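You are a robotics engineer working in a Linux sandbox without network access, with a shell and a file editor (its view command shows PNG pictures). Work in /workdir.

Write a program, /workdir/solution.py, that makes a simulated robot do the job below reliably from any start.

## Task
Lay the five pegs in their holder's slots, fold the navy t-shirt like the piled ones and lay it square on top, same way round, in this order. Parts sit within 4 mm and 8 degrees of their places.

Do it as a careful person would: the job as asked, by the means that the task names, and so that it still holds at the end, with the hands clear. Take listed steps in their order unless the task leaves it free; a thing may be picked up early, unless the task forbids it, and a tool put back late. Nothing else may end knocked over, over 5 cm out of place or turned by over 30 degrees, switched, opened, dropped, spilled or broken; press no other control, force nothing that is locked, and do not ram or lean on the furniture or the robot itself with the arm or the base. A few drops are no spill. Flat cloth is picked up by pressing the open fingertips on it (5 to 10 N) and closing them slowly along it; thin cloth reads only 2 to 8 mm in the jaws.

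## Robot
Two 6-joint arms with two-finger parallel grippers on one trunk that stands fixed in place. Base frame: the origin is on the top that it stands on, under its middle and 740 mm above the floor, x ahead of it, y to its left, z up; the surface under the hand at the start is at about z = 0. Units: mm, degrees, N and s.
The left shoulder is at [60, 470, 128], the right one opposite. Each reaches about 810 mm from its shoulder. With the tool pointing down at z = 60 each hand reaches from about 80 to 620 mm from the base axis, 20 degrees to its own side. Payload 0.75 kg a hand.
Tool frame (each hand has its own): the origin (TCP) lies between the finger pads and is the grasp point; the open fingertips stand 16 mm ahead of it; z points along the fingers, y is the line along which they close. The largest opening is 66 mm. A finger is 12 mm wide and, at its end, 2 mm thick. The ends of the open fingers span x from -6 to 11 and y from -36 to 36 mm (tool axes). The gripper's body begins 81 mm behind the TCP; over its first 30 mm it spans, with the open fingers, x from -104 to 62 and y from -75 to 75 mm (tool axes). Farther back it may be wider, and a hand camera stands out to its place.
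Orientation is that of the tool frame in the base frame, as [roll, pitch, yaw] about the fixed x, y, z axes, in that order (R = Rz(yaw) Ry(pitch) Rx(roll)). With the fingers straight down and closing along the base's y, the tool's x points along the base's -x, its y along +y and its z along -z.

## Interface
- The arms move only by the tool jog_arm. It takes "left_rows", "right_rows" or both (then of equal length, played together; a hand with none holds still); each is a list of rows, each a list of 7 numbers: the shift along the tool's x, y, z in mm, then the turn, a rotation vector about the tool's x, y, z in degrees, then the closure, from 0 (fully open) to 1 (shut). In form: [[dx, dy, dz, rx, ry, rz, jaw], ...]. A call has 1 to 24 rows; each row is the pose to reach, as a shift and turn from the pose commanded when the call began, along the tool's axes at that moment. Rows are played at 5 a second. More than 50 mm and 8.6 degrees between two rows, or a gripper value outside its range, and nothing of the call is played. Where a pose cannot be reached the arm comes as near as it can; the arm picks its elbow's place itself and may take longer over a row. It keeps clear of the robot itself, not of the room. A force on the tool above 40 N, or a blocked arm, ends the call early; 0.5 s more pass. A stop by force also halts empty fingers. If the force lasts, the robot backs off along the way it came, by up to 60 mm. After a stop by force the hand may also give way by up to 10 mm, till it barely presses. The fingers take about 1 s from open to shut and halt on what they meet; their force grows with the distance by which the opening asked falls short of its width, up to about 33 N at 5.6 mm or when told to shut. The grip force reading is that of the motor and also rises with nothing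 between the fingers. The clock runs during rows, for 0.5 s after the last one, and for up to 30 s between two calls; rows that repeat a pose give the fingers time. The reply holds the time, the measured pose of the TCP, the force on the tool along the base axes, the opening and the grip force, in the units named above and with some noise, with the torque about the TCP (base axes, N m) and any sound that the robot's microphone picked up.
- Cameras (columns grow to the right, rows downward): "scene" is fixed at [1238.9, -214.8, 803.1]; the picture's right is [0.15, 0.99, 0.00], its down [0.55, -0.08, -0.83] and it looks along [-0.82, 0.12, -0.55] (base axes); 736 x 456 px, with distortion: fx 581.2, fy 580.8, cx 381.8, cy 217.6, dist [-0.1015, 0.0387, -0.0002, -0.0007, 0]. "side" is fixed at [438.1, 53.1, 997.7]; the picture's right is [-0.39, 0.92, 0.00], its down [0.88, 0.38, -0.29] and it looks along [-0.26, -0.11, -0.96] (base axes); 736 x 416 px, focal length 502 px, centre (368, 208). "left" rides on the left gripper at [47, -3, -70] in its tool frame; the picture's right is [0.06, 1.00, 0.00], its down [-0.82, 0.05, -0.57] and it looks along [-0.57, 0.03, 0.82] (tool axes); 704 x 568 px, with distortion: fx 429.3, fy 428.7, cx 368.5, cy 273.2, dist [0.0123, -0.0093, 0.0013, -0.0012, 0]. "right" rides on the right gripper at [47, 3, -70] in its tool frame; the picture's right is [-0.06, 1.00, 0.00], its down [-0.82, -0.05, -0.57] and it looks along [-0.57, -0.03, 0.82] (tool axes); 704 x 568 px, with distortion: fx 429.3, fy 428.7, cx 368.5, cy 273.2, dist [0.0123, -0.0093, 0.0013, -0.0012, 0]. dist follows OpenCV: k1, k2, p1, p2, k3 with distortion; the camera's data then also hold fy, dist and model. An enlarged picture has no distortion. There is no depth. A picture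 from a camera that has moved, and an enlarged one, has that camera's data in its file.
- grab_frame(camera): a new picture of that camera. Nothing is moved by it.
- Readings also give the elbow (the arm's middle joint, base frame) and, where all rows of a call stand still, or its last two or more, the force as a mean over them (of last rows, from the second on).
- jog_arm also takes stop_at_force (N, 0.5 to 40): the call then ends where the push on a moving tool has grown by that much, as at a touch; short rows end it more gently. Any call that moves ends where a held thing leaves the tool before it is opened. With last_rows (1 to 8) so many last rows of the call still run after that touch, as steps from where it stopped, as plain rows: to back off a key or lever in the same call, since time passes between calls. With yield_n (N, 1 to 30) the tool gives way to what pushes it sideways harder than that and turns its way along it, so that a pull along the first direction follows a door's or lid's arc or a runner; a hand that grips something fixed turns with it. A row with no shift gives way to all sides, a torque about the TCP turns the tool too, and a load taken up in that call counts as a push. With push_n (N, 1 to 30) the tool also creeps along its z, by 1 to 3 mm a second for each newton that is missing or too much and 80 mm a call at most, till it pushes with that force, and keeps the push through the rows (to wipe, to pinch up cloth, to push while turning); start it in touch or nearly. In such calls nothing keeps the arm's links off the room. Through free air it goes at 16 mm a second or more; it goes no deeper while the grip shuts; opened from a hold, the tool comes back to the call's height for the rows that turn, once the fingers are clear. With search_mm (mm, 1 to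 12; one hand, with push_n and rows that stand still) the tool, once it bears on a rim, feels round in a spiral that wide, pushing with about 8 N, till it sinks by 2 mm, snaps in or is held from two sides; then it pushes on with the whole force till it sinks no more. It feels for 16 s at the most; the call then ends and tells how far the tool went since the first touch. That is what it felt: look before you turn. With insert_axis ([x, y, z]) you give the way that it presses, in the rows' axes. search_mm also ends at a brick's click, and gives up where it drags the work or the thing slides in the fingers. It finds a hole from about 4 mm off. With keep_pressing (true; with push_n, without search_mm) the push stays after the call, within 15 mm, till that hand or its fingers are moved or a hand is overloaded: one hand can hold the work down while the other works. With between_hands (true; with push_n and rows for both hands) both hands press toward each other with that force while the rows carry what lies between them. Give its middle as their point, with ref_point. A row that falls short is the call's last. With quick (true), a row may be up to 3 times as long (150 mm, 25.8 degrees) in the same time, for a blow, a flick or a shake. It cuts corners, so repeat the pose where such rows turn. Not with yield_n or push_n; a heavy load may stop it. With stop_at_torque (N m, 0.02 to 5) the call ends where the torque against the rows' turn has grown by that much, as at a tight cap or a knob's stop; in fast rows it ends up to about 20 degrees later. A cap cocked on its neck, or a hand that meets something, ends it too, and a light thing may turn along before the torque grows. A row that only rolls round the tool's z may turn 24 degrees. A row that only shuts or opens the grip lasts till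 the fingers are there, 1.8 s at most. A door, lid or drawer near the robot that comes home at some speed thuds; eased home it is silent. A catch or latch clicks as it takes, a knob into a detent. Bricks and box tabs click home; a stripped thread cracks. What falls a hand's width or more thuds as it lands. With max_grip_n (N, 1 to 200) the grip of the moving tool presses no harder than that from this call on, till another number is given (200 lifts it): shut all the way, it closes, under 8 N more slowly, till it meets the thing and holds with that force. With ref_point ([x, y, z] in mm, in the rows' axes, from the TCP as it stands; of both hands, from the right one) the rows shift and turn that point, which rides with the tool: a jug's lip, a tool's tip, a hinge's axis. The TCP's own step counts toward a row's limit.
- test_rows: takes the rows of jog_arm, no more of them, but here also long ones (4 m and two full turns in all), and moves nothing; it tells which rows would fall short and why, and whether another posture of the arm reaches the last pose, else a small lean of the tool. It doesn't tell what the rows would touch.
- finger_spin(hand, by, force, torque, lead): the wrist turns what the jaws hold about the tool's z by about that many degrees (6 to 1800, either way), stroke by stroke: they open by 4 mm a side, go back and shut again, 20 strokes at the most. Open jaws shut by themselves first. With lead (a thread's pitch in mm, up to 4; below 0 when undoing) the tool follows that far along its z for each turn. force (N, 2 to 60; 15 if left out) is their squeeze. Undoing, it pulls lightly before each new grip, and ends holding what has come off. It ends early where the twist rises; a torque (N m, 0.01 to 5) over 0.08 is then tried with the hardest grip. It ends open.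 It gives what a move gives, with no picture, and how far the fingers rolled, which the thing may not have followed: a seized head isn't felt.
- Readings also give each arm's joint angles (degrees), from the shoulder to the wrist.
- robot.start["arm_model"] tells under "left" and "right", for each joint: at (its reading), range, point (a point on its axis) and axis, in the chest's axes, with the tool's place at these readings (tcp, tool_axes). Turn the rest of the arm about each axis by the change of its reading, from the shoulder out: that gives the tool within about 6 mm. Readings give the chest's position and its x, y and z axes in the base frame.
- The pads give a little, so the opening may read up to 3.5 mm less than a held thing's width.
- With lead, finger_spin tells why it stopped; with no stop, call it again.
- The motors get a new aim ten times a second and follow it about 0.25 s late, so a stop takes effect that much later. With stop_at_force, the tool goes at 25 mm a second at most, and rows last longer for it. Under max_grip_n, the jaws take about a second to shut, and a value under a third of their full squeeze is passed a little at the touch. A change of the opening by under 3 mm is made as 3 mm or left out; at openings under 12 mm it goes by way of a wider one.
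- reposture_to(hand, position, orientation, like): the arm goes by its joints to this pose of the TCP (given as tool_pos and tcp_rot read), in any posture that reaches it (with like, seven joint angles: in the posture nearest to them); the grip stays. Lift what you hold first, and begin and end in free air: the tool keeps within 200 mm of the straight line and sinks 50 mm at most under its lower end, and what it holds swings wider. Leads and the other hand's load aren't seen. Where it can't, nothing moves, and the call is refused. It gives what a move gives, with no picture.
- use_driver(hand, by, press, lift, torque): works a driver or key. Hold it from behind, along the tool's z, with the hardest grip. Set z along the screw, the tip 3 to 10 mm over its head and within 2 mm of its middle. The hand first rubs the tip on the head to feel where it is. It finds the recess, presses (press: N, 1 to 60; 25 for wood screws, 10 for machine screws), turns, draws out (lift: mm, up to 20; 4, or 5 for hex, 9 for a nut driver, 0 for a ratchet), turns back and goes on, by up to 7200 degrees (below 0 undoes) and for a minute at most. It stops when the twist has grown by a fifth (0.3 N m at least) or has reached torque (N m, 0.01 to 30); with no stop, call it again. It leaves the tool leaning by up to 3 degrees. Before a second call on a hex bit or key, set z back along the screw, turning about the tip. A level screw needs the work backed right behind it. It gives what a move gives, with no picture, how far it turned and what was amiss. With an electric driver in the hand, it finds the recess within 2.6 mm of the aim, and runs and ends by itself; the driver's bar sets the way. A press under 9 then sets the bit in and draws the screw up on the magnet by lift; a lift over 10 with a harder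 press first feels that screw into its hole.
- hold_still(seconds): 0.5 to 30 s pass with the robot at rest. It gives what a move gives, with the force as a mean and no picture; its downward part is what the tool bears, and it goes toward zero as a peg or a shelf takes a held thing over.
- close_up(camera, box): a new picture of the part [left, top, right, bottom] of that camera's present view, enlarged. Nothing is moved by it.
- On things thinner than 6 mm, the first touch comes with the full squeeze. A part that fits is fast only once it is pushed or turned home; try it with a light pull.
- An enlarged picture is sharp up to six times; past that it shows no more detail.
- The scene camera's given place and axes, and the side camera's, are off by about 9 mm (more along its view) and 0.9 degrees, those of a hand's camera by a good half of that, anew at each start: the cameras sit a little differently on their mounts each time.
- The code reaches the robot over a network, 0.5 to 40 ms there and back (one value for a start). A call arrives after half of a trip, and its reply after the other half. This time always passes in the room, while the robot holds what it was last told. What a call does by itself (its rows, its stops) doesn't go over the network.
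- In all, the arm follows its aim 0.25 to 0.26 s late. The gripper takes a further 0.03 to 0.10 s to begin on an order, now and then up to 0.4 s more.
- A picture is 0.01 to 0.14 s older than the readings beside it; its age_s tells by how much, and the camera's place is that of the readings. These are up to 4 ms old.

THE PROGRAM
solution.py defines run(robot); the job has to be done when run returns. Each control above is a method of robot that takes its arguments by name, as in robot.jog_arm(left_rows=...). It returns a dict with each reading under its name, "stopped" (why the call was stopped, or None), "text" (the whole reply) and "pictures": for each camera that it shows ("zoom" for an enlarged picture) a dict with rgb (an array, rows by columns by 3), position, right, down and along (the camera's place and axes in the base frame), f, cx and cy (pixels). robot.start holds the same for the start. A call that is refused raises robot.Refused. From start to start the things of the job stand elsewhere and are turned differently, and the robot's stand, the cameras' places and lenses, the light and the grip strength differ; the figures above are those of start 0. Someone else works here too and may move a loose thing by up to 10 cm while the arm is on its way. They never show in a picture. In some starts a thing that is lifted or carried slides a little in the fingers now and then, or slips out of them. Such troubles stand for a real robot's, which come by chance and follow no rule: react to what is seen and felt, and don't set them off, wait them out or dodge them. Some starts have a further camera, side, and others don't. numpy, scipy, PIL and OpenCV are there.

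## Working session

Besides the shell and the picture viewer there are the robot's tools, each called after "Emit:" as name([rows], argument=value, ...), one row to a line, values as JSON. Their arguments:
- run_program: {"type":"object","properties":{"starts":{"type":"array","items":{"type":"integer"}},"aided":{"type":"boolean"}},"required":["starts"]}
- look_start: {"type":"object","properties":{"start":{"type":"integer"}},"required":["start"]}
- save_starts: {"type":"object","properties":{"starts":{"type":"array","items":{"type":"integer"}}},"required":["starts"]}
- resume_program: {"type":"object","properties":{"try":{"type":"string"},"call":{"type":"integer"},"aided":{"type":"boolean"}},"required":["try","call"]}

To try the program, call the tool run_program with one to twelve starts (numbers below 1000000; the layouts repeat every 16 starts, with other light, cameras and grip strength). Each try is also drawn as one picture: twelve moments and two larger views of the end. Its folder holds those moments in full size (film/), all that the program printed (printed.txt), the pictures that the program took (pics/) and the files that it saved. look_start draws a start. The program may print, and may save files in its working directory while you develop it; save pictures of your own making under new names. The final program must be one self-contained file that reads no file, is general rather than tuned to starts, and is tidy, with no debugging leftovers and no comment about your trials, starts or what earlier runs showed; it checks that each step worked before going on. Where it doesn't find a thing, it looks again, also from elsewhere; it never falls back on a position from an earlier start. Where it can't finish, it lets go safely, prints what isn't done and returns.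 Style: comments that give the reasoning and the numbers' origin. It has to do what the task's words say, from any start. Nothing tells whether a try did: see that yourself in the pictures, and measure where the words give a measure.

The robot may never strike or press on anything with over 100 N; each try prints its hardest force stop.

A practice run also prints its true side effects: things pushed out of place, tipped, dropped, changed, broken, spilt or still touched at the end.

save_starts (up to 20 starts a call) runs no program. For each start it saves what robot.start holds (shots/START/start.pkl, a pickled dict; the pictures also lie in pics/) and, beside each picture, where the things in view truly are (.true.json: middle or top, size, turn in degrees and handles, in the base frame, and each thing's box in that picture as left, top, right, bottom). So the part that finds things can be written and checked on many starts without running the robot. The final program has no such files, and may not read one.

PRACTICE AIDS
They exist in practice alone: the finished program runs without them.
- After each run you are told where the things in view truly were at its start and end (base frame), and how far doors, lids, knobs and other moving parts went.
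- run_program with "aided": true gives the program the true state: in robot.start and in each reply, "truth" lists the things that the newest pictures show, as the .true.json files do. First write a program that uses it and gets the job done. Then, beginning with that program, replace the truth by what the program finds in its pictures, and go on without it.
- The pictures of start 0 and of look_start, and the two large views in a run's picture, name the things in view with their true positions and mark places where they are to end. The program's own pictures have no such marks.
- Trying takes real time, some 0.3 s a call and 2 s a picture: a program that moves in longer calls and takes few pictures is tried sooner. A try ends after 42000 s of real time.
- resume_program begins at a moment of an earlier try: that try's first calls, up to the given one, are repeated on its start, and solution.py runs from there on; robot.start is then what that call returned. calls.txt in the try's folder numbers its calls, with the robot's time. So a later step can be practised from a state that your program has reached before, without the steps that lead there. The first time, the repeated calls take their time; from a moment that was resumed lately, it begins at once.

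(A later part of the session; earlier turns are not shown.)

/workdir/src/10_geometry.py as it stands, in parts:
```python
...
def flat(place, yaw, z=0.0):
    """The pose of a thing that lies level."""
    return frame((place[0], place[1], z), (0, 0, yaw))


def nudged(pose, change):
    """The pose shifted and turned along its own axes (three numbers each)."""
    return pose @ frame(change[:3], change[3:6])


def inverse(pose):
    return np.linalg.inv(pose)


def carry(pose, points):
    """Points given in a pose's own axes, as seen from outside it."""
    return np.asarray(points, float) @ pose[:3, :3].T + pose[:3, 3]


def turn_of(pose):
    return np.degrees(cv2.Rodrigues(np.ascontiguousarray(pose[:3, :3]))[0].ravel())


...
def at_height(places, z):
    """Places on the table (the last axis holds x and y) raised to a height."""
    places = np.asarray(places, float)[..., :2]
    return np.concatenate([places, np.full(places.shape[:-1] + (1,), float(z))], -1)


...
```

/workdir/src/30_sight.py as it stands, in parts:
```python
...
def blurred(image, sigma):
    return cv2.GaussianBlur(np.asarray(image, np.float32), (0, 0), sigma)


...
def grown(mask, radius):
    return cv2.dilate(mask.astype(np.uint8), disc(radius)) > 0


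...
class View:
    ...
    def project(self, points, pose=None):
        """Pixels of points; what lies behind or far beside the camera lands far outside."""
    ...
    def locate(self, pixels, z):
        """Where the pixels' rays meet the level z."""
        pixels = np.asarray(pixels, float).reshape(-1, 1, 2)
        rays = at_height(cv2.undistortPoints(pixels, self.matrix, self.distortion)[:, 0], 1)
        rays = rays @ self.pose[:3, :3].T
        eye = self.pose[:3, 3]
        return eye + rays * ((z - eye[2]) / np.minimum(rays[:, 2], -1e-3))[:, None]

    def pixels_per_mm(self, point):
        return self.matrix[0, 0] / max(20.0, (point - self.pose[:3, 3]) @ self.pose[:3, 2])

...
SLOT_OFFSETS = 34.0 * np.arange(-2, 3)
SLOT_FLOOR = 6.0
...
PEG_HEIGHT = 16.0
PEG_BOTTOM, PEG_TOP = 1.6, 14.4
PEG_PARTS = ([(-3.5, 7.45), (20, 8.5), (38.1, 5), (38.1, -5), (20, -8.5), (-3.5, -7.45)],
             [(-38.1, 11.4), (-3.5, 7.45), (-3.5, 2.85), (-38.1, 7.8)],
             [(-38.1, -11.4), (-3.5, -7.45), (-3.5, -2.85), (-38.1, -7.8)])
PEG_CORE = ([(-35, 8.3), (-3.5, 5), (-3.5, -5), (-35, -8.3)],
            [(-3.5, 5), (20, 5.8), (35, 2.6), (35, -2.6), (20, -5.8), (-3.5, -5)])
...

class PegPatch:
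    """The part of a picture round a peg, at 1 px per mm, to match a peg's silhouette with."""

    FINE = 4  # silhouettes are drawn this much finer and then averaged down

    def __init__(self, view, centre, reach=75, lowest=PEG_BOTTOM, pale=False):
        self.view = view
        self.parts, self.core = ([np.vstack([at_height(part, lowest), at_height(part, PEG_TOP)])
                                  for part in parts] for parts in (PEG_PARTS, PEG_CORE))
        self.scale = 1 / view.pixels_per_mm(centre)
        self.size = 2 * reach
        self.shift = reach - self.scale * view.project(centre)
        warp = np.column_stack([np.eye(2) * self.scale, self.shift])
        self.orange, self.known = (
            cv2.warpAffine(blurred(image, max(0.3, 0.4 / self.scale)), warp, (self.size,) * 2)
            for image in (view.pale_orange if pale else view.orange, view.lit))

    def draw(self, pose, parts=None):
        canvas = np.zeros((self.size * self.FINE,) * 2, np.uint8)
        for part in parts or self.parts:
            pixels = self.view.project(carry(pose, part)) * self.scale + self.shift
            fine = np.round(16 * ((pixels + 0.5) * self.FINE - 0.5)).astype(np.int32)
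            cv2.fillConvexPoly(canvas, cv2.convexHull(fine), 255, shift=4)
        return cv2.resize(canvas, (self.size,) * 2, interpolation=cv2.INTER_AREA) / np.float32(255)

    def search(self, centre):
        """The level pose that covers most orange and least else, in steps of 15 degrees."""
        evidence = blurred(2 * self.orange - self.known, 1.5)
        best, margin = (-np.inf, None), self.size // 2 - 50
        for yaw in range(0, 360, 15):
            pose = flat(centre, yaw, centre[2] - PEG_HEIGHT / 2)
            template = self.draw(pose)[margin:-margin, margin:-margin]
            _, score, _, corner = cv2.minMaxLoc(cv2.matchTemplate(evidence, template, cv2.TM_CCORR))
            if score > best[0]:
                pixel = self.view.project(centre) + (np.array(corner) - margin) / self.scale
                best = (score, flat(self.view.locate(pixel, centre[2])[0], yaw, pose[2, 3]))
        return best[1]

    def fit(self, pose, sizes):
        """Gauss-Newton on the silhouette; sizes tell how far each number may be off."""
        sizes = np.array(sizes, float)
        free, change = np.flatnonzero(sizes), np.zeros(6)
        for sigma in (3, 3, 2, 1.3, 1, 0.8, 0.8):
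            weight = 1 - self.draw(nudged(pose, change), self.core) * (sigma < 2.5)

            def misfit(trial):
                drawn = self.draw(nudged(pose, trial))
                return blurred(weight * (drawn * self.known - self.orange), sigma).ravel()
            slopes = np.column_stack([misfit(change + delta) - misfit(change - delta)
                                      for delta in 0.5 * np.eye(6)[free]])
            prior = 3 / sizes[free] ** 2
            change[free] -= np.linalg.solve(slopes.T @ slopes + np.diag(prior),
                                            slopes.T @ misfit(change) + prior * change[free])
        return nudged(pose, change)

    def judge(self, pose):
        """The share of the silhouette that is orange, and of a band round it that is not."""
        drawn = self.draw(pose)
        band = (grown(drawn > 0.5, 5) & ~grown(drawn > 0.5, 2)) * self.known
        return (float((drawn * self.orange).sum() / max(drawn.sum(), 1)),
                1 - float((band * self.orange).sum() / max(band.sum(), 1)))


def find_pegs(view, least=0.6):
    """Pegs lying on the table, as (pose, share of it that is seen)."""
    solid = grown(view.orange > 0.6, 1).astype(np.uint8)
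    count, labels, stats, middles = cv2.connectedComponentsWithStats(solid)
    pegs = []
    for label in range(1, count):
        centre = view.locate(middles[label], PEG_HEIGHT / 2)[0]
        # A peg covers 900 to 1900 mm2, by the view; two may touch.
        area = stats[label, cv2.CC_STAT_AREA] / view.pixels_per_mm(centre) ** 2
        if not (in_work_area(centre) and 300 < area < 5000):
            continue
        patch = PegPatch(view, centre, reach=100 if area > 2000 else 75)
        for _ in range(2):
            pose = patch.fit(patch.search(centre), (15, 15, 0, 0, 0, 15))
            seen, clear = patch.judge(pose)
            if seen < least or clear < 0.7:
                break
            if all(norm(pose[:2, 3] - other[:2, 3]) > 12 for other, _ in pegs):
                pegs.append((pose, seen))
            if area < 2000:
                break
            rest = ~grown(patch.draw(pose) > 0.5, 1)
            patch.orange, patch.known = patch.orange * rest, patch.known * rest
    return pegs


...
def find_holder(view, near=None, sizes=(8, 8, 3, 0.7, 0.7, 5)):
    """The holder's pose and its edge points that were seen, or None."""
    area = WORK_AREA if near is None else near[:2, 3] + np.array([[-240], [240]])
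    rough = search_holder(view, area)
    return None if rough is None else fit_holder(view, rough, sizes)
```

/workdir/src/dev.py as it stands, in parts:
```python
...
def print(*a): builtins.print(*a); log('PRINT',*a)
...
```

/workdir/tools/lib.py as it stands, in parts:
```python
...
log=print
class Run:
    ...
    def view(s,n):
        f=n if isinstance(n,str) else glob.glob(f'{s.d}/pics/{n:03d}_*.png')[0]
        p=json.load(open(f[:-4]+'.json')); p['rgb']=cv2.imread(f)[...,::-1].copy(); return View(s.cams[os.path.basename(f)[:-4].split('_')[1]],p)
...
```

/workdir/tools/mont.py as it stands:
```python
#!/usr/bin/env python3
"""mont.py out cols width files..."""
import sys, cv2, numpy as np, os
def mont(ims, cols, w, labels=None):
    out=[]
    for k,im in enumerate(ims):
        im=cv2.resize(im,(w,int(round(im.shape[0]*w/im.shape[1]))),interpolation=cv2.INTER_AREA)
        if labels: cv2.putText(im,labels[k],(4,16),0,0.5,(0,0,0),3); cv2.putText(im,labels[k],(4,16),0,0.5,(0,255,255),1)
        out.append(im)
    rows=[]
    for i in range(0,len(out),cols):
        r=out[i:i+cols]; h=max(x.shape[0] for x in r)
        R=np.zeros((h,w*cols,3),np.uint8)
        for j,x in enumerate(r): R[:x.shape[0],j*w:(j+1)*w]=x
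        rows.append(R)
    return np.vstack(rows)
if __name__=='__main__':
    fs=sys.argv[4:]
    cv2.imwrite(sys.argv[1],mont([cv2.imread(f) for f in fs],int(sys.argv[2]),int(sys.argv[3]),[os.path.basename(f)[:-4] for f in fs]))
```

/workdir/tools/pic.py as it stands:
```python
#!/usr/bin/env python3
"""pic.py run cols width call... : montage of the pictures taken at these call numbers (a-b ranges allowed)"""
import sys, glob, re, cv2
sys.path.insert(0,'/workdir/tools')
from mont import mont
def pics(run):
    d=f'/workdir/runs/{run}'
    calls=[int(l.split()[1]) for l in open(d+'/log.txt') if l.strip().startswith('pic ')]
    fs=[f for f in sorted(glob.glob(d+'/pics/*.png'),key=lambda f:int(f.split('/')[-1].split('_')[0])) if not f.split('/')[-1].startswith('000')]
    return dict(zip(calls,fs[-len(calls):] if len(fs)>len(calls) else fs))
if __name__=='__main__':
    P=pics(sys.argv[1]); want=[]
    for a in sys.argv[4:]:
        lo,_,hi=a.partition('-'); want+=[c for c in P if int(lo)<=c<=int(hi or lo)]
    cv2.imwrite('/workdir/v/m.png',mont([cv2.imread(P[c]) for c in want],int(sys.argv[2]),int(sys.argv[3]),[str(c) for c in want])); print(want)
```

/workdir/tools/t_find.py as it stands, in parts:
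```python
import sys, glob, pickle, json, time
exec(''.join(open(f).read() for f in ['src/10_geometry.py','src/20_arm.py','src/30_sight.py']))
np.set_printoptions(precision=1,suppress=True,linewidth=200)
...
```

View /workdir/v/m.png

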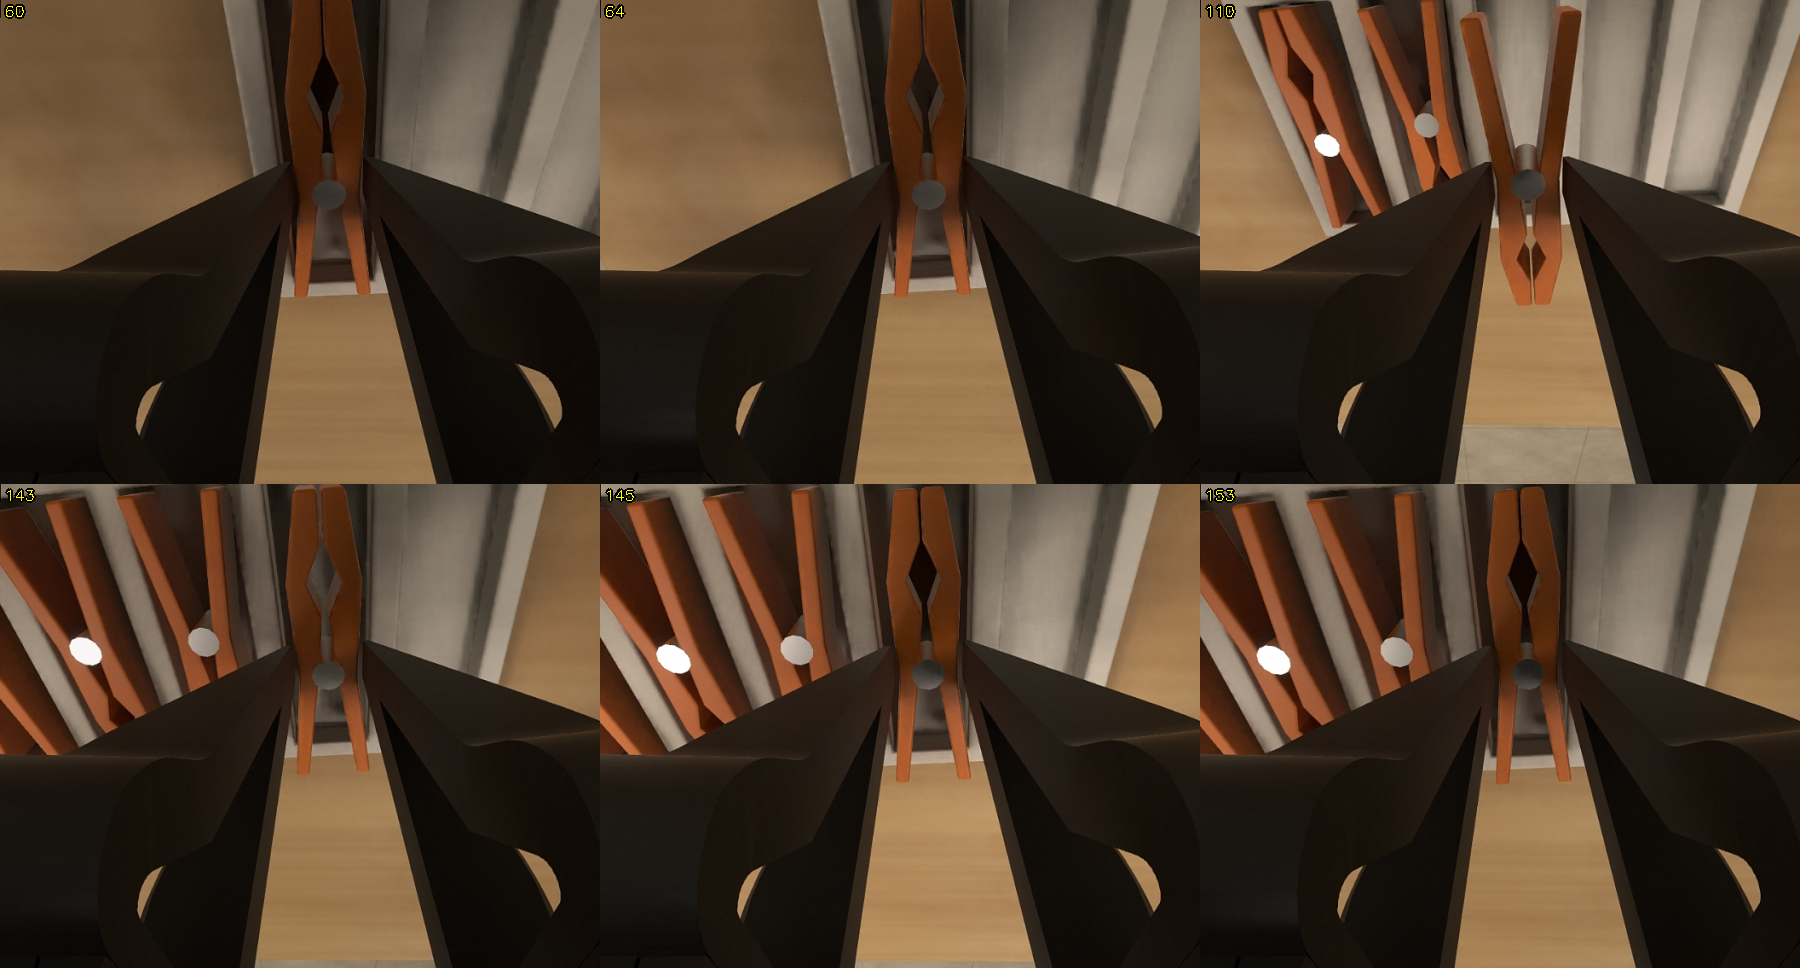

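```bash
cd /workdir && grep -v "^CAL" runs/011_start6/log.txt | awk '/^filled/{f=1} f' | grep -v "in hand\|^    t=" | awk '/pic/{p=$2; next} /servo/{s=$0; n++; next} {if(n){print "   (" n ") " substr(s,1,110); n=0}; print p ": " $0}' | head -70 | cut -c1-140; echo; grep -v "^CAL" runs/011_start1/log.txt | awk '/^filled/{f=1} f' | grep "servo\|PRINT\|^peg" | head -24 | cut -c1-140
```

```text
: filled [False, False, False, False, False] holder [ 274.8 -201.     0. ] 98.5
38: peg [175.7 -65.8  -0. ] 169 right (3.123399881884862, 349.0916938851746, 0, 0)
41:   sighted [176.2 -66.8   0. ] 168.1 ('err', array([-0.8, -1.8]), 0.1)
   (17)   servo [-1.1  0.3 18.4] [-1.1  0.3 18.8] holder [ 280.7 -191.7    0.7] 35
103: PRINT pegs: the peg does not go into its slot
110:   slot 0 0.63 [1.  0.4 5.9] [-3.   4.9  3.3]
110: filled [False, False, False, False, False] holder [ 283.9 -191.5    0. ] 99.2
111: peg [ 348.9 -177.4   10.5] -85 right (2.253191539878223, 95.49107613881286, 0, 0)
114:   sighted [ 348.5 -182.3   10.5] -83.7 ('err', array([ 0.5, -4.3]), 0.3)
   (17)   servo [-0.4  0.4 17.9] [-0.4  0.6 16.4] holder [ 289.4 -184.2    1. ] 33
172: PRINT pegs: the peg does not go into its slot
179:   slot 0 0.65 [-0.5  0.4  5.5] [-1.5  0.2  1.5]
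179: filled [False, False, False, False, False] holder [ 289.3 -183.9    0. ] 99.5
180: peg [ 356.6 -171.4   10.5] -80 right (2.3611550439646054, 99.64140423814605, 0, 0)
183:   sighted [ 356.  -173.6   10.5] -80.1 ('err', array([ 1. , -2.6]), -0.1)
   (9)   servo [ 8.3 -0.1 17.8] [ 8.1 -1.5 23.2] holder [ 290.7 -174.3    1. ] 33
223: PRINT pegs: the holder is hidden or gone
230:   slot 0 0.77 [ 1.2  2.1 -1.1] [-1.3  0.1  0.5]
230: filled [True, False, False, False, False] holder [ 287.7 -164.7    0. ] 101.9
231: peg [305.6  43.7   0. ] -87 right (1.7163173825818803, 93.09839564501249, 0, 0)
234:   sighted [306.6  42.9   0. ] -86.3 ('err', array([ 0.6, -0.1]), -0.3)
   (5)   servo [-1.3  0.4 27.6] [-1.3  0.6 27.4] holder [ 284.8 -148.5    0.8] 44
256: PRINT pegs: the holder is hidden or gone
263:   slot 0 0.73 [ 1.6  0.4 -0.7] [-3.2  1.6  4.4]
263:   slot 1 0.74 [13.9  1.8  5.2] [-18.2   0.3   2.6]
263: filled [False, False, False, False, False] holder [ 288.5 -166.3    0. ] 101.8
264: peg [ 319.  -139.1   10.5] -78 right (2.250187160448756, 101.95589920512562, 0, 0)
267:   sighted [ 318.9 -142.3   10.5] -78.2 ('err', array([ 0.9, -2.3]), -0.2)
   (1)   servo [ 9.7  0.2 51.6] [ 9.7 -0.1 49.8] holder [ 285.8 -155.5    0.6] 62
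278: PRINT pegs: the holder is hidden or gone
285:   slot 0 0.84 [1.6 0.5 8.9] [-3.6  0.3  2.5]
285: filled [False, False, False, False, False] holder [ 287.8 -166.2    0. ] 101.7
286: peg [ 355.4 -147.    10.5] -79 right (2.3321453348791343, 100.84080136664684, 0, 0)
289:   sighted [ 354.8 -147.1   10.5] -78.9 ('err', array([0.8, 0.9]), 0.1)
   (1)   servo [ 2.8  1.2 53. ] [ 2.8  1.2 52.6] holder [ 287.5 -160.8    0.5] 39
302: PRINT pegs: the holder is hidden or gone
309:   slot 0 0.91 [-0.4  4.2  4.4] [ 0.8  5.1 -0.6]
309: filled [False, False, False, False, False] holder [ 287.6 -163.1    0. ] 101.1
310: peg [ 513.1 -170.9    0. ] -53 right (3.162789552581691, -53.07788032471119, 0, 0)
313:   sighted [ 514.3 -173.1    0. ] -54.0 ('err', array([ 0.3, -4.1]), -0.0)
   (8)   servo [ 5.4 -6.5 38. ] [ 5.4 -5.4 37.6] holder [ 288.8 -165.1    1.4] 24
352: PRINT pegs: the holder is hidden or gone
359:   slot 0 0.83 [-1.8  1.2  5.1] [0.7 4.3 4. ]
359: filled [False, False, False, False, False] holder [ 279.3 -174.1    0. ] 100.5
360: peg [409.   26.8   0. ] 178 right (17.07768473107046, 178.0202570482853, -15, 0)
364:   sighted [408.3  26.5   0. ] 177.8 ('err', array([-0.7, -1.5]), -0.2)
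   (11)   servo [-2.1  0.5 17.1] [-2.1  1.7 16.4] holder [ 282.9 -156.5    0.4] 39
413: PRINT pegs: the holder is hidden or gone
420:   slot 0 0.84 [-2.8  0.3  6.6] [0.5 3.9 3.5]
420:   slot 4 0.87 [-3.6  0.7  1.9] [1.3 0.3 9.6]
420: filled [False, False, False, False, False] holder [ 282.6 -155.8    0. ] 88.3
421: peg [ 214.3 -149.2   10.5] 90 right (1.643068889082859, 90.03458110114885, 0, 0)
424:   sighted [ 215.6 -144.4   10.5] 88.6 ('err', array([0.6, 4.6]), 0.6)
432: PRINT pegs: the holder is hidden or gone
439:   slot 0 0.82 [-1.2  0.4  3.7] [0.7 1.7 3.1]
439:   slot 2 0.83 [-1.   0.   1.7] [ 0.6  1.2 -1.2]
439: filled [True, False, True, False, False] holder [ 282.9 -155.4    0. ] 88.4
440: peg [506.6 -84.7   0. ] 7 right (6.850420634451773, 6.771557542410367, 5, 0)
444:   sighted [509.  -85.8   0. ] 6.6 ('err', array([ 2. , -1.8]), -0.4)
   (2)   servo [11.  -0.6 49.6] [11.   0.3 51. ] holder [ 283.1 -155.3    0.8] 53
460: PRINT pegs: the holder is hidden or gone
467:   slot 0 0.82 [-3.   0.4  5.8] [-0.1  3.3 -1.4]
467:   slot 1 0.77 [-9.1  2.1 -1. ] [8.3 2.6 3.6]
467:   slot 2 0.83 [-0.9  1.   2.1] [-0.   0.9  0.3]
467:   slot 4 0.73 [2.  0.3 5.9] [-3.5  0.9  2.4]
467: filled [False, False, True, False, False] holder [ 283.  -155.7    0. ] 88.6
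468: peg [ 316.8 -167.    10.5] -87 right (2.0767641680652424, 92.7912773596766, 0, 0)
471:   sighted [ 282.2 -157.2   10.5] 88.4 ('err', array([ 0.2, -3.2]), -0.6)
473:   sighted [ 282.2 -154.6   10.5] 88.9 ('err', array([ 0.2, -0.6]), -0.1)
482: PRINT pegs: the holder is hidden or gone

peg [312.4 -76.5   0. ] 49 right (1.2071946119901007, 49.03612477949501, 0, 0)
  servo [ 1.8  0.1 46.9] [ 1.8 -0.3 47. ] holder [ 266.  -224.7   -0.3] 77
PRINT pegs: the holder is hidden or gone
peg [393.  -98.8   0. ] 115 right (2.6604874236261438, 114.51949458584257, 0, 0)
  servo [-1.9 -1.4 80.3] [-7.5  0.1 51.6] holder [ 265.9 -224.8   -0.5] 92
  servo [-10.4   0.5  45.6] [-12.7   0.3  27. ] holder [ 266.4 -225.    -0.6] 58
  servo [-13.2   0.7  30.7] [-13.5   0.2  24.6] holder [ 273.9 -209.2   -0.7] 67
  servo [-12.4 -33.3  24.1] [-12.5 -32.5  25.6] holder [ 243.  -195.6   -0.5] 51
  servo [-12.    1.6  24.9] [-12.    0.3  25.9] holder [ 251.7 -181.    -0.4] 46
  servo [-13.2   1.9  25.3] [-13.2  -0.4  25.9] holder [ 250.4 -163.3   -0.7] 49
  servo [-12.2   1.9  25.1] [-12.3  -0.8  25.4] holder [ 253.7 -150.1   -0.7] 53
  servo [-12.    1.8  24.9] [-12.1  -1.2  24. ] holder [ 255.1 -135.6   -0.6] 48
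  servo [-12.1   1.7  24. ] [-12.2  -1.3  26.3] holder [ 255.9 -122.4   -0.6] 46
  servo [-13.1   1.7  25.4] [-13.2  -1.5  27. ] holder [ 256.1 -108.4   -0.6] 51
  servo [-11.6   1.7  25.9] [-11.7  -2.1  27.9] holder [256.6 -95.6  -0.6] 51
  servo [-10.8   1.4  26. ] [-10.8  -2.   26.5] holder [256.3 -83.7  -0.7] 51
  servo [-10.5   1.5  25.7] [-10.5  -1.9  24.5] holder [254.9 -72.4  -0.7] 53
  servo [-10.6   1.1  25.7] [-10.7  -2.1  23.1] holder [253.1 -61.5  -0.6] 52
  servo [-12.3   1.5  25.9] [-12.6  -1.5  20.1] holder [249.9 -51.   -0.4] 57
  servo [-13.4 -32.4  24.2] [-13.5 -35.5  20.8] holder [215.8 -55.7  -0.7] 54
  servo [-12.7 -32.5  21.9] [-12.7 -35.1  22.6] holder [183.  -61.7  -0.4] 49
PRINT pegs: the peg does not go into its slot
PRINT pegs: the holder is not to be seen
PRINT pegs: the holder is not to be seen
```

```bash
cd /workdir && grep -v "^CAL" runs/011_start1/log.txt | awk '/^filled/{f=1} f' | sed -n 12,62p | cut -c1-130; ls runs/011_start1/pics | sed -n 40,50p; ls runs/011_start1
```

```text
    pic 48 right
  in hand 0.88 0.94 [ 0.6 -0.2  2.2] [ 0.   0.3 -0.1]
    t=133.9 w=373 #49 n=9 r tip=[ 333.1 -218.5   51.3] miss=[-0.1  1.3 -3. ] F=[ 3.2  2.7 -1. ] w=18.4
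    pic 50 right
  in hand 0.81 0.95 [ 0.2 -0.1 -0.2] [-0.  -0.6  0. ]
  servo [ 1.8  0.1 46.9] [ 1.8 -0.3 47. ] holder [ 266.  -224.7   -0.3] 77
    t=135.5 w=376 #51 n=4 r tip=[ 333.4 -220.8   28.6] miss=[-0.1 -1.1 -2.6] F=[ 0.9 -0.2  0.8] w=18.4
    t=136.2 w=376 #52 n=1 r tip=[ 332.6 -219.8   30.2] miss=[-0.9 -0.2 -1. ] F=[ 0.8 -0.7 -2.7] w=18.4
    pic 53 right
  in hand 0.81 0.95 [ 0.1 -0.  -0.2] [-0.  -0.1  0. ]
PRINT pegs: the holder is hidden or gone
    t=137.6 w=379 #54 n=2 l tip=[271.7 500.6 300.8] miss=[1.7 0.6 0.8] F=[ 0.4  0.4 -0.1] w=66.1
    t=139.2 w=380 #55 n=1 r tip=[ 332.8 -219.7   17.2] miss=[-0.7 -0.  -0.3] F=[0.4 0.2 0.6] w=18.4
    t=140.5 w=381 #56 n=4 r tip=[ 333.3 -218.9  129.8] miss=[-0.2  0.8 -0.2] F=[-0.1 -0.5 -2.3] w=30.4
    t=142.2 w=383 #57 n=6 r tip=[ 272.6 -299.7  151.6] miss=[-0.2  1.2  0.3] F=[2.1 1.7 0.6] w=66.1
    pic 58 right
    t=146.3 w=387 #59 n=16 r tip=[ 341.2 -218.5  152.8] miss=[-0.5 -0.4  1.5] F=[ 0.   0.  -0.5] w=66.1
    pic 60 right
  slot 0 0.69 [-0.6  0.4  0.9] [-1.   0.4  3.1]
filled [True, False, False, False, False] holder [ 265.6 -224.9    0. ] 95.1
    pic 61 scene
peg [393.  -98.8   0. ] 115 right (2.6604874236261438, 114.51949458584257, 0, 0)
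    t=148.8 w=393 #62 n=1 r tip=[ 342.3 -217.1  153.1] miss=[0.5 1.  1.8] F=[-0.5 -0.2  1. ] w=66.1
    t=151.9 w=395 #63 n=13 r tip=[394.5 -95.6  67. ] miss=[1.5 3.2 7. ] F=[-0.3 -1.2  1.1] w=66.1
    pic 64 right
  sighted [392.6 -99.5   0. ] 115.6 ('err', array([-1.4, -1.5]), -0.4)
    t=153.3 w=397 #65 n=2 r tip=[392.6 -98.1  26.2] miss=[0.  1.4 1.7] F=[-0.2 -0.8  1.2] w=32.4
    t=154.0 w=398 #66 n=1 r tip=[392.2 -98.7  25. ] miss=[-0.4  0.8  0.5] F=[1.9 2.7 1.2] w=32.4
    t=154.9 w=398 #67 n=2 r tip=[392.3 -98.1   6.9] miss=[-0.3  1.4  0.4] F=[0.1 1.2 1.3] w=32.4
    t=156.2 w=400 #68 n=1 r tip=[392.4 -99.1   6.8] miss=[-0.2  0.4  0.3] F=[-2.7 -3.1 -0.2] w=18.2
    t=157.1 w=401 #69 n=2 r tip=[393.7 -97.5  44.1] miss=[ 1.   2.  -2.4] F=[-0.5  0.5 -1.9] w=18.2
    pic 70 right
  in hand 0.87 0.94 [-0.5 -0.2  1.2] [ 0.   0.3 -0.2]
    t=159.3 w=404 #71 n=8 r tip=[ 299.7 -220.3   54.4] miss=[ 0.6  0.7 -1.3] F=[ 2.3  2.4 -0.3] w=18.2
    pic 72 right
  in hand 0.65 0.76 [-5.8  0.  16.9] [-0.  22.   0.8]
  servo [-1.9 -1.4 80.3] [-7.5  0.1 51.6] holder [ 265.9 -224.8   -0.5] 92
    t=162.0 w=409 #73 n=7 r tip=[ 298.9 -209.7   19.6] miss=[0.  1.5 1. ] F=[-1.4  0.9  7.7] w=18.2
    pic 74 right
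  in hand 0.52 0.7 [-13.5   0.6   8.5] [-0.1 14.3 -0. ]
  servo [-10.4   0.5  45.6] [-12.7   0.3  27. ] holder [ 266.4 -225.    -0.6] 58
    t=163.6 w=414 #75 n=4 r tip=[ 306.3 -192.7   19.6] miss=[ 8.1  2.  13.2] F=[-2.1 -5.6 22.5] w=18.2
    t=164.4 w=415 #76 n=1 r tip=[ 306.5 -192.    18.3] miss=[ 8.3  2.7 12. ] F=[-0.9 -7.1 29.3] w=18.2
    t=165.1 w=416 #77 n=1 r tip=[ 306.6 -191.8   18.1] miss=[ 8.3  2.8 11.8] F=[ 0.1 -5.2 33.1] w=18.2
    pic 78 right
  in hand 0.56 0.66 [-1.  -0.  -0.4] [-0.   5.7  0.3]
  servo [-13.2   0.7  30.7] [-13.5   0.2  24.6] holder [ 273.9 -209.2   -0.7] 67
    t=166.8 w=420 #79 n=4 r tip=[ 309.4 -174.7   15.6] miss=[3.4 2.6 5.9] F=[-4.8 -7.4 23.4] w=18.0
    t=167.6 w=421 #80 n=1 r tip=[ 309.4 -174.5   15.5] miss=[3.4 2.9 5.8] F=[ 2.9 -3.  28. ] w=17.8
    t=168.3 w=422 #81 n=1 r tip=[ 309.3 -174.5   15.5] miss=[3.3 2.9 5.8] F=[ 3.6 -1.7 28.4] w=17.8
    pic 82 right
053_right.png
054_scene.json
054_scene.png
058_right.json
058_right.png
063_right.json
063_right.png
066_right.json
066_right.png
069_right.json
069_right.png
calls.txt
film
film.png
log.txt
pics
printed.txt
solution.py
state.pkl
```

```bash
cd /workdir && python3 tools/pic.py 011_start1 3 500 50 53 70 72 74 78
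```

```text
[50, 53, 70, 72, 74, 78]
```

View /workdir/v/m.png

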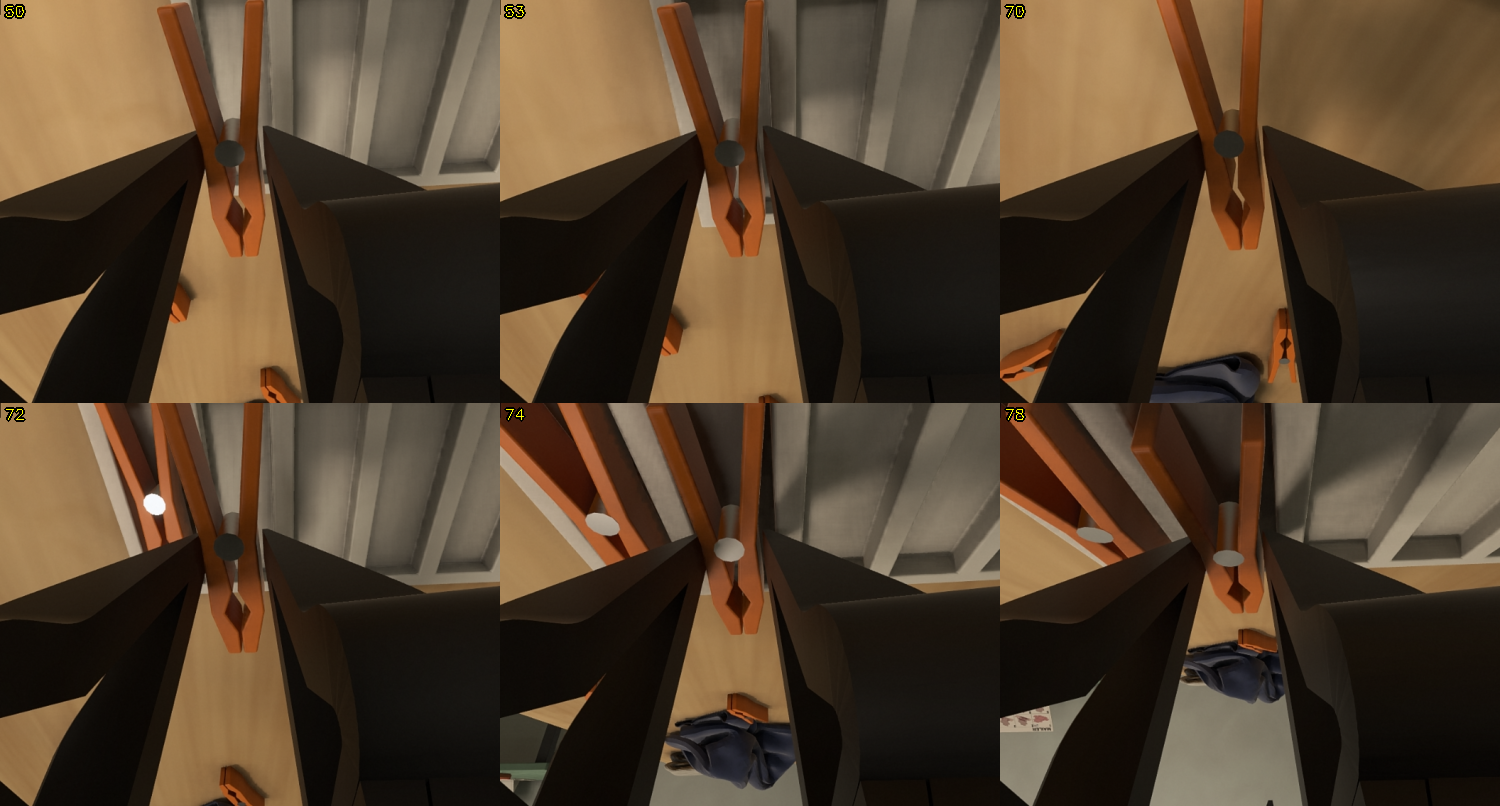

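```bash
cd /workdir && cp -r src /tmp/src_v1 && python3 - <<'EOF'
import re
s=open('src/30_sight.py').read()
old=s[s.index("class PegPatch:"):s.index("def find_pegs(")]
new='''class PegPatch:
    """The part of a picture round a peg, at 1 px per mm, to match a peg's silhouette with."""

    FINE = 4  # silhouettes are drawn this much finer and then averaged down

    def __init__(self, view, centre, reach=75, lowest=PEG_BOTTOM, pale=False):
        """What is below lowest on the peg may be hidden, and counts neither way."""
        self.view, self.lowest = view, lowest
        self.scale = 1 / view.pixels_per_mm(centre)
        self.size = 2 * reach
        self.shift = reach - self.scale * view.project(centre)
        warp = np.column_stack([np.eye(2) * self.scale, self.shift])
        self.orange, self.known = (
            cv2.warpAffine(blurred(image, max(0.3, 0.4 / self.scale)), warp, (self.size,) * 2)
            for image in (view.pale_orange if pale else view.orange, view.lit))

    def draw(self, pose, parts=PEG_PARTS, lowest=None):
        canvas = np.zeros((self.size * self.FINE,) * 2, np.uint8)
        for part in parts:
            solid = np.vstack([at_height(part, lowest or self.lowest), at_height(part, PEG_TOP)])
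            pixels = self.view.project(carry(pose, solid)) * self.scale + self.shift
            fine = np.round(16 * ((pixels + 0.5) * self.FINE - 0.5)).astype(np.int32)
            cv2.fillConvexPoly(canvas, cv2.convexHull(fine), 255, shift=4)
        return cv2.resize(canvas, (self.size,) * 2, interpolation=cv2.INTER_AREA) / np.float32(255)

    def search(self, centre):
        """The level pose that covers most orange and least else, in steps of 15 degrees."""
        evidence = blurred(2 * self.orange - self.known, 1.5)
        best, margin = (-np.inf, None), self.size // 2 - 50
        for yaw in range(0, 360, 15):
            pose = flat(centre, yaw, centre[2] - PEG_HEIGHT / 2)
            template = self.draw(pose)[margin:-margin, margin:-margin]
            _, score, _, corner = cv2.minMaxLoc(cv2.matchTemplate(evidence, template, cv2.TM_CCORR))
            if score > best[0]:
                pixel = self.view.project(centre) + (np.array(corner) - margin) / self.scale
                best = (score, flat(self.view.locate(pixel, centre[2])[0], yaw, pose[2, 3]))
        return best[1]

    def weight(self, pose, sigma):
        """Which pixels count: not those of other pegs, and in the end only the outline."""
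        whole, drawn = self.draw(pose, lowest=PEG_BOTTOM), self.draw(pose)
        weight = grown(drawn > 0.5, int(2 * sigma + 1)) * (1 - whole + drawn)
        return weight * (1 - self.draw(pose, PEG_CORE, PEG_BOTTOM) * (sigma < 2.5))

    def judge(self, pose):
        """The share of the silhouette that is orange, and of a band round it that is not."""
        drawn, whole = self.draw(pose), self.draw(pose, lowest=PEG_BOTTOM) > 0.5
        band = (grown(whole, 5) & ~grown(whole, 2)) * self.known
        return (float((drawn * self.orange).sum() / max(drawn.sum(), 1)),
                1 - float((band * self.orange).sum() / max(band.sum(), 1)))


def fit_peg(patches, pose, sizes):
    """Gauss-Newton on the silhouettes; sizes tell how far each number may be off."""
    sizes = np.array(sizes, float)
    free, change = np.flatnonzero(sizes), np.zeros(6)
    for sigma in (3, 3, 2, 1.3, 1, 0.8, 0.8):
        weights = [patch.weight(nudged(pose, change), sigma) for patch in patches]

        def misfit(trial):
            return np.concatenate([
                blurred(weight * (patch.draw(nudged(pose, trial)) * patch.known - patch.orange),
                        sigma).ravel() for patch, weight in zip(patches, weights)])
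        slopes = np.column_stack([misfit(change + delta) - misfit(change - delta)
                                  for delta in 0.5 * np.eye(6)[free]])
        prior = 3 / sizes[free] ** 2
        change[free] -= np.linalg.solve(slopes.T @ slopes + np.diag(prior),
                                        slopes.T @ misfit(change) + prior * change[free])
    return nudged(pose, change)


'''
s=s.replace(old,new).replace("pose = patch.fit(patch.search(centre), (15, 15, 0, 0, 0, 15))","pose = fit_peg([patch], patch.search(centre), (15, 15, 0, 0, 0, 15))")
open('src/30_sight.py','w').write(s)
EOF
cat tools/t_find.py | head -40; cat > tools/t_seated.py <<'EOF'
exec(open('/workdir/tools/lib.py').read())
from pic import pics
def survey_pairs(run):
    L=open(f'/workdir/runs/{run}/log.txt').read().split('\n'); out=[]; last=[]; old=[]
    for l in L:
        if l.strip().startswith('pic ') and 'right' in l: last=(last+[int(l.split()[1])])[-2:]
        if l.startswith('  slot'): old.append(l)
        if l.startswith('filled'):
            m=l.split('holder')[1].replace('[',' ').replace(']',' ').split(); out.append((last,flat([float(m[0]),float(m[1])],float(m[3])),old)); old=[]
    return out
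def seated(views,slot,lowest=10):
    patches=[PegPatch(v,carry(slot,(0,0,PEG_TOP)),60,lowest=lowest) for v in views]
    if min(p.judge(slot)[0] for p in patches)<0.25: return None
    fits=[fit_peg(patches,nudged(slot,(0,0,0,0,0,t)),(4,4,4,0,6,6)) for t in (0,180)]
    pose=max(fits,key=lambda f:sum(sum(p.judge(f)) for p in patches))
    ends=carry(inverse(slot)@pose,[(-38,0,0),(38,0,0)])
    return ends,[np.round(p.judge(pose),2).tolist() for p in patches],pose,patches
if __name__=='__main__':
  for run in sys.argv[1:]:
    R=Run(run); P=pics(run)
    for calls,holder,old in survey_pairs(run)[:14]:
        if not old: continue
        views=[R.view(P[c]) for c in calls]; ok=True
        for v in views:
            f=find_holder(v,holder)
            if not f: ok=False; break
            s=f[0]; s=nudged(s,(0,0,0,0,0,180*(s[:2,0]@holder[:2,0]<0))); v.pose=holder@inverse(s)@v.pose
        if not ok: continue
        line=[]
        for n in range(5):
            r=seated(views,nudged(holder,(0,SLOT_OFFSETS[n],SLOT_FLOOR,0,0,0)))
            if r: line.append(f"{n}: x{r[0][:,0].mean():.1f} y{r[0][0,1]:.1f} z{r[0][0,2]:.1f},{r[0][1,2]:.1f} s{min(j[0] for j in r[1]):.2f}")
        print(run,calls,' | '.join(line))
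EOF
python3 tools/t_seated.py 011_start0 011_start6 010_start5
```

```text
import sys, glob, pickle, json, time
exec(''.join(open(f).read() for f in ['src/10_geometry.py','src/20_arm.py','src/30_sight.py']))
np.set_printoptions(precision=1,suppress=True,linewidth=200)
ims=[]
for i in range(16):
    d=pickle.load(open(f'shots/{i}/start.pkl','rb'))
    T=json.load(open(f'shots/{i}/pics/000_scene.true.json'))['things']
    for name in sys.argv[1:]:
        cam=Camera(name,Arm(name,d) if name!='scene' else None); v=View(cam,d['pictures'][name]); cam.learn_wood(v)
        t0=time.time(); P=find_pegs(v); t1=time.time(); H=find_holder(v,sizes=(8,8,15,3,3,5)); t2=time.time()
        tp=[t for t in T if t['name']=='line peg']; th=[t for t in T if t['name']=='peg holder']
        out=[]
        for p,s in P:
            t=min(tp,key=lambda t:norm(p[:2,3]-t['centre'][:2])); out.append(f"{p[:2,3]-t['centre'][:2]} {wrap(yaw_of(p)-t['yaw']):.0f} {s:.2f}")
        print(i,name,cam.wood.round(2).tolist(),f'{t1-t0:.2f} {t2-t1:.2f}',len(P),'|'.join(out),'H',None if H is None else (H[0][:3,3]-[*th[0]['centre'][:2],0],round(wrap(yaw_of(H[0])-th[0]['yaw'],180),1),len(H[1])))
        im=np.ascontiguousarray(v.rgb[...,::-1]).copy()
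        for p,s in P:
            for part in PEG_PARTS: cv2.polylines(im,[v.project(carry(p,at_height(part,16))).round().astype('i4')],True,(0,255,0))
        if H:
            for u in v.project(carry(*H)): im[int(u[1]+.5)%len(im),int(u[0]+.5)%im.shape[1]]=(0,0,255)
        ims.append(im)
sys.path.insert(0,'tools'); from mont import mont
cv2.imwrite('v/a.png',mont(ims,4,480))
011_start0 [69, 71] 0: x0.1 y-0.5 z1.5,5.2 s0.87
011_start0 [96, 98] 0: x-0.6 y-0.2 z-0.3,-0.4 s0.88 | 1: x0.1 y-0.3 z1.2,0.8 s0.84
011_start0 [115, 117] 0: x-1.0 y0.4 z1.2,3.7 s0.88 | 1: x0.2 y-0.5 z1.3,-0.0 s0.85 | 2: x-0.0 y0.5 z1.5,0.1 s0.84
011_start0 [179, 181] 0: x-0.6 y-0.5 z-0.7,-0.8 s0.88 | 1: x0.2 y-0.5 z1.0,0.4 s0.86 | 2: x-0.2 y0.6 z1.9,0.3 s0.83 | 3: x-1.2 y0.4 z1.0,2.6 s0.79
011_start0 [204, 206] 0: x-0.6 y-0.7 z-0.9,-1.2 s0.88 | 1: x0.2 y-0.6 z0.9,0.6 s0.86 | 2: x-0.3 y0.6 z1.9,0.6 s0.83 | 3: x-1.2 y0.4 z1.1,2.8 s0.80
011_start0 [264, 266] 0: x-0.7 y-0.7 z-0.6,-1.1 s0.86 | 1: x0.2 y-0.8 z0.8,0.8 s0.86 | 2: x-0.3 y0.6 z1.8,0.9 s0.84 | 3: x-1.3 y0.3 z1.4,3.2 s0.83 | 4: x10.5 y-4.0 z-20.6,7.7 s0.46
011_start0 [328, 330] 0: x-1.4 y0.3 z1.2,4.3 s0.86 | 1: x0.0 y-1.2 z2.1,-0.4 s0.86 | 2: x-0.1 y0.3 z1.5,-0.2 s0.85 | 3: x-1.5 y0.8 z-1.2,2.0 s0.85 | 4: x0.7 y0.6 z-1.2,-0.2 s0.79
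011_start6 [108, 110] 0: x2.7 y0.4 z7.4,3.1 s0.63
011_start6 [177, 179] 0: x1.7 y1.2 z8.2,0.1 s0.65
011_start6 [228, 230] 0: x1.0 y-2.1 z-2.2,-1.7 s0.79
011_start6 [261, 263] 0: x1.4 y-0.7 z-1.0,0.5 s0.72 | 1: x17.6 y-0.5 z11.5,2.6 s0.73
011_start6 [283, 285] 0: x7.9 y-2.3 z15.8,11.5 s0.84
011_start6 [307, 309] 0: x5.7 y-2.0 z15.3,13.1 s0.86
011_start6 [357, 359] 0: x3.1 y-5.4 z19.9,20.7 s0.78
011_start6 [418, 420] 0: x2.3 y-3.7 z20.8,22.8 s0.78 | 4: x3.7 y-0.6 z1.8,10.1 s0.87
011_start6 [437, 439] 0: x4.2 y3.1 z11.8,23.7 s0.72 | 2: x-0.2 y0.2 z2.1,-0.1 s0.84
011_start6 [465, 467] 0: x6.3 y-5.5 z15.2,8.6 s0.84 | 1: x-9.4 y-2.1 z9.5,-2.2 s0.85 | 2: x-0.2 y0.9 z2.0,1.6 s0.84 | 4: x-3.6 y-0.2 z8.5,1.9 s0.73
011_start6 [487, 489] 0: x1.1 y-2.1 z10.1,8.3 s0.72 | 1: x-9.6 y-1.3 z10.7,-0.8 s0.87 | 3: x0.1 y-0.8 z1.4,0.3 s0.87 | 4: x-3.6 y-0.1 z10.0,0.0 s0.90
011_start6 [497, 499] 0: x1.0 y-2.1 z10.3,7.5 s0.72 | 1: x-9.5 y-1.2 z10.4,-0.6 s0.86 | 3: x0.1 y-0.7 z1.1,0.7 s0.87 | 4: x-3.8 y-0.5 z10.3,0.1 s0.89
011_start6 [515, 517] 0: x5.9 y-5.3 z15.2,8.2 s0.84 | 1: x-9.3 y-2.0 z9.7,-2.6 s0.85 | 3: x-0.1 y-0.6 z1.3,1.7 s0.84 | 4: x8.6 y-1.9 z1.9,6.7 s0.53
010_start5 [62, 65] 0: x-1.2 y-1.1 z0.4,1.4 s0.77
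010_start5 [93, 96] 0: x-1.3 y-1.8 z-1.1,1.3 s0.64 | 1: x2.1 y-0.7 z8.5,-0.0 s0.82
010_start5 [119, 122] 0: x-0.0 y-1.1 z0.3,4.3 s0.22 | 1: x3.4 y-0.7 z9.6,1.3 s0.56 | 2: x0.3 y-0.3 z0.3,5.4 s0.82
010_start5 [142, 145] 1: x1.0 y-1.0 z5.6,-0.7 s0.23 | 2: x0.1 y-0.3 z-0.2,2.3 s0.64 | 3: x1.9 y-1.0 z9.7,0.4 s0.81
010_start5 [145, 160] 0: x-1.1 y-1.9 z-1.9,3.8 s0.81 | 1: x0.9 y-1.0 z6.2,-1.6 s0.85 | 2: x0.7 y-0.3 z-0.6,4.2 s0.83 | 3: x-0.2 y0.4 z5.7,-2.6 s0.84
010_start5 [181, 186] 2: x0.6 y-0.3 z0.7,2.2 s0.58 | 3: x2.3 y-0.8 z9.7,0.8 s0.58 | 4: x2.2 y-0.2 z3.4,8.2 s0.76
```

```bash
cd /workdir && cat > /tmp/t.py <<'EOF'
src=open('/workdir/tools/t_seated.py').read().split("if __name__")[0]; exec(src)
ims=[]
for run,k,n in (('011_start0',1,0),('011_start0',7,0),('011_start0',5,3)):
    R=Run(run); P=pics(run); calls,holder,old=survey_pairs(run)[k]
    views=[R.view(P[c]) for c in calls]
    for v in views:
        s=find_holder(v,holder)[0]; s=nudged(s,(0,0,0,0,0,180*(s[:2,0]@holder[:2,0]<0))); print((inverse(holder)@s)[:3,3],turn_of(inverse(holder)@s)); v.pose=holder@inverse(s)@v.pose
    slot=nudged(holder,(0,SLOT_OFFSETS[n],SLOT_FLOOR,0,0,0)); ends,j,pose,patches=seated(views,slot); print(calls,ends,j)
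    for v in views:
        c=v.project(carry(slot,(0,0,10))); S=3
        W=np.array([[S,0,300-S*c[0]],[0,S,300-S*c[1]]])
        im=cv2.warpAffine(v.rgb[...,::-1],W,(600,600),flags=cv2.INTER_CUBIC); o=cv2.warpAffine((v.orange*255).astype('u1'),W,(600,600)); o=cv2.cvtColor(o,8)
        for I in (im,o):
          for part in PEG_PARTS: cv2.polylines(I,[(v.project(carry(pose,at_height(part,PEG_TOP)))*S+W[:,2]).round().astype('i4')],True,(0,255,0))
        ims+=[im,o]
cv2.imwrite('/workdir/v/a.png',mont(ims,4,450))
EOF
python3 /tmp/t.py
```

```text
[-0.  -0.  -0.2] [ 0.   0.2 -0. ]
[-0.1  0.5 -0.8] [ 0.  -0.  -0.1]
[69, 71] [[ 38.1  -0.5   1.5]
 [-37.8   1.2   5.2]] [[0.87, 1.0], [0.88, 1.0]]
[ 0.  -0.   0.1] [-0.   0.2 -0. ]
[ 0.4 -0.  -0.2] [-0.1 -0.1  0. ]
[328, 330] [[ 36.5   0.3   1.2]
 [-39.4  -1.7   4.3]] [[0.86, 1.0], [0.87, 1.0]]
[-0.1 -0.  -0.1] [-0.1  0.1  0. ]
[ 0.2  0.5 -0.1] [-0.2 -0.3  0.1]
[204, 206] [[ 36.7   0.4   1.1]
 [-39.2  -0.4   2.8]] [[0.8, 1.0], [0.9, 1.0]]
```

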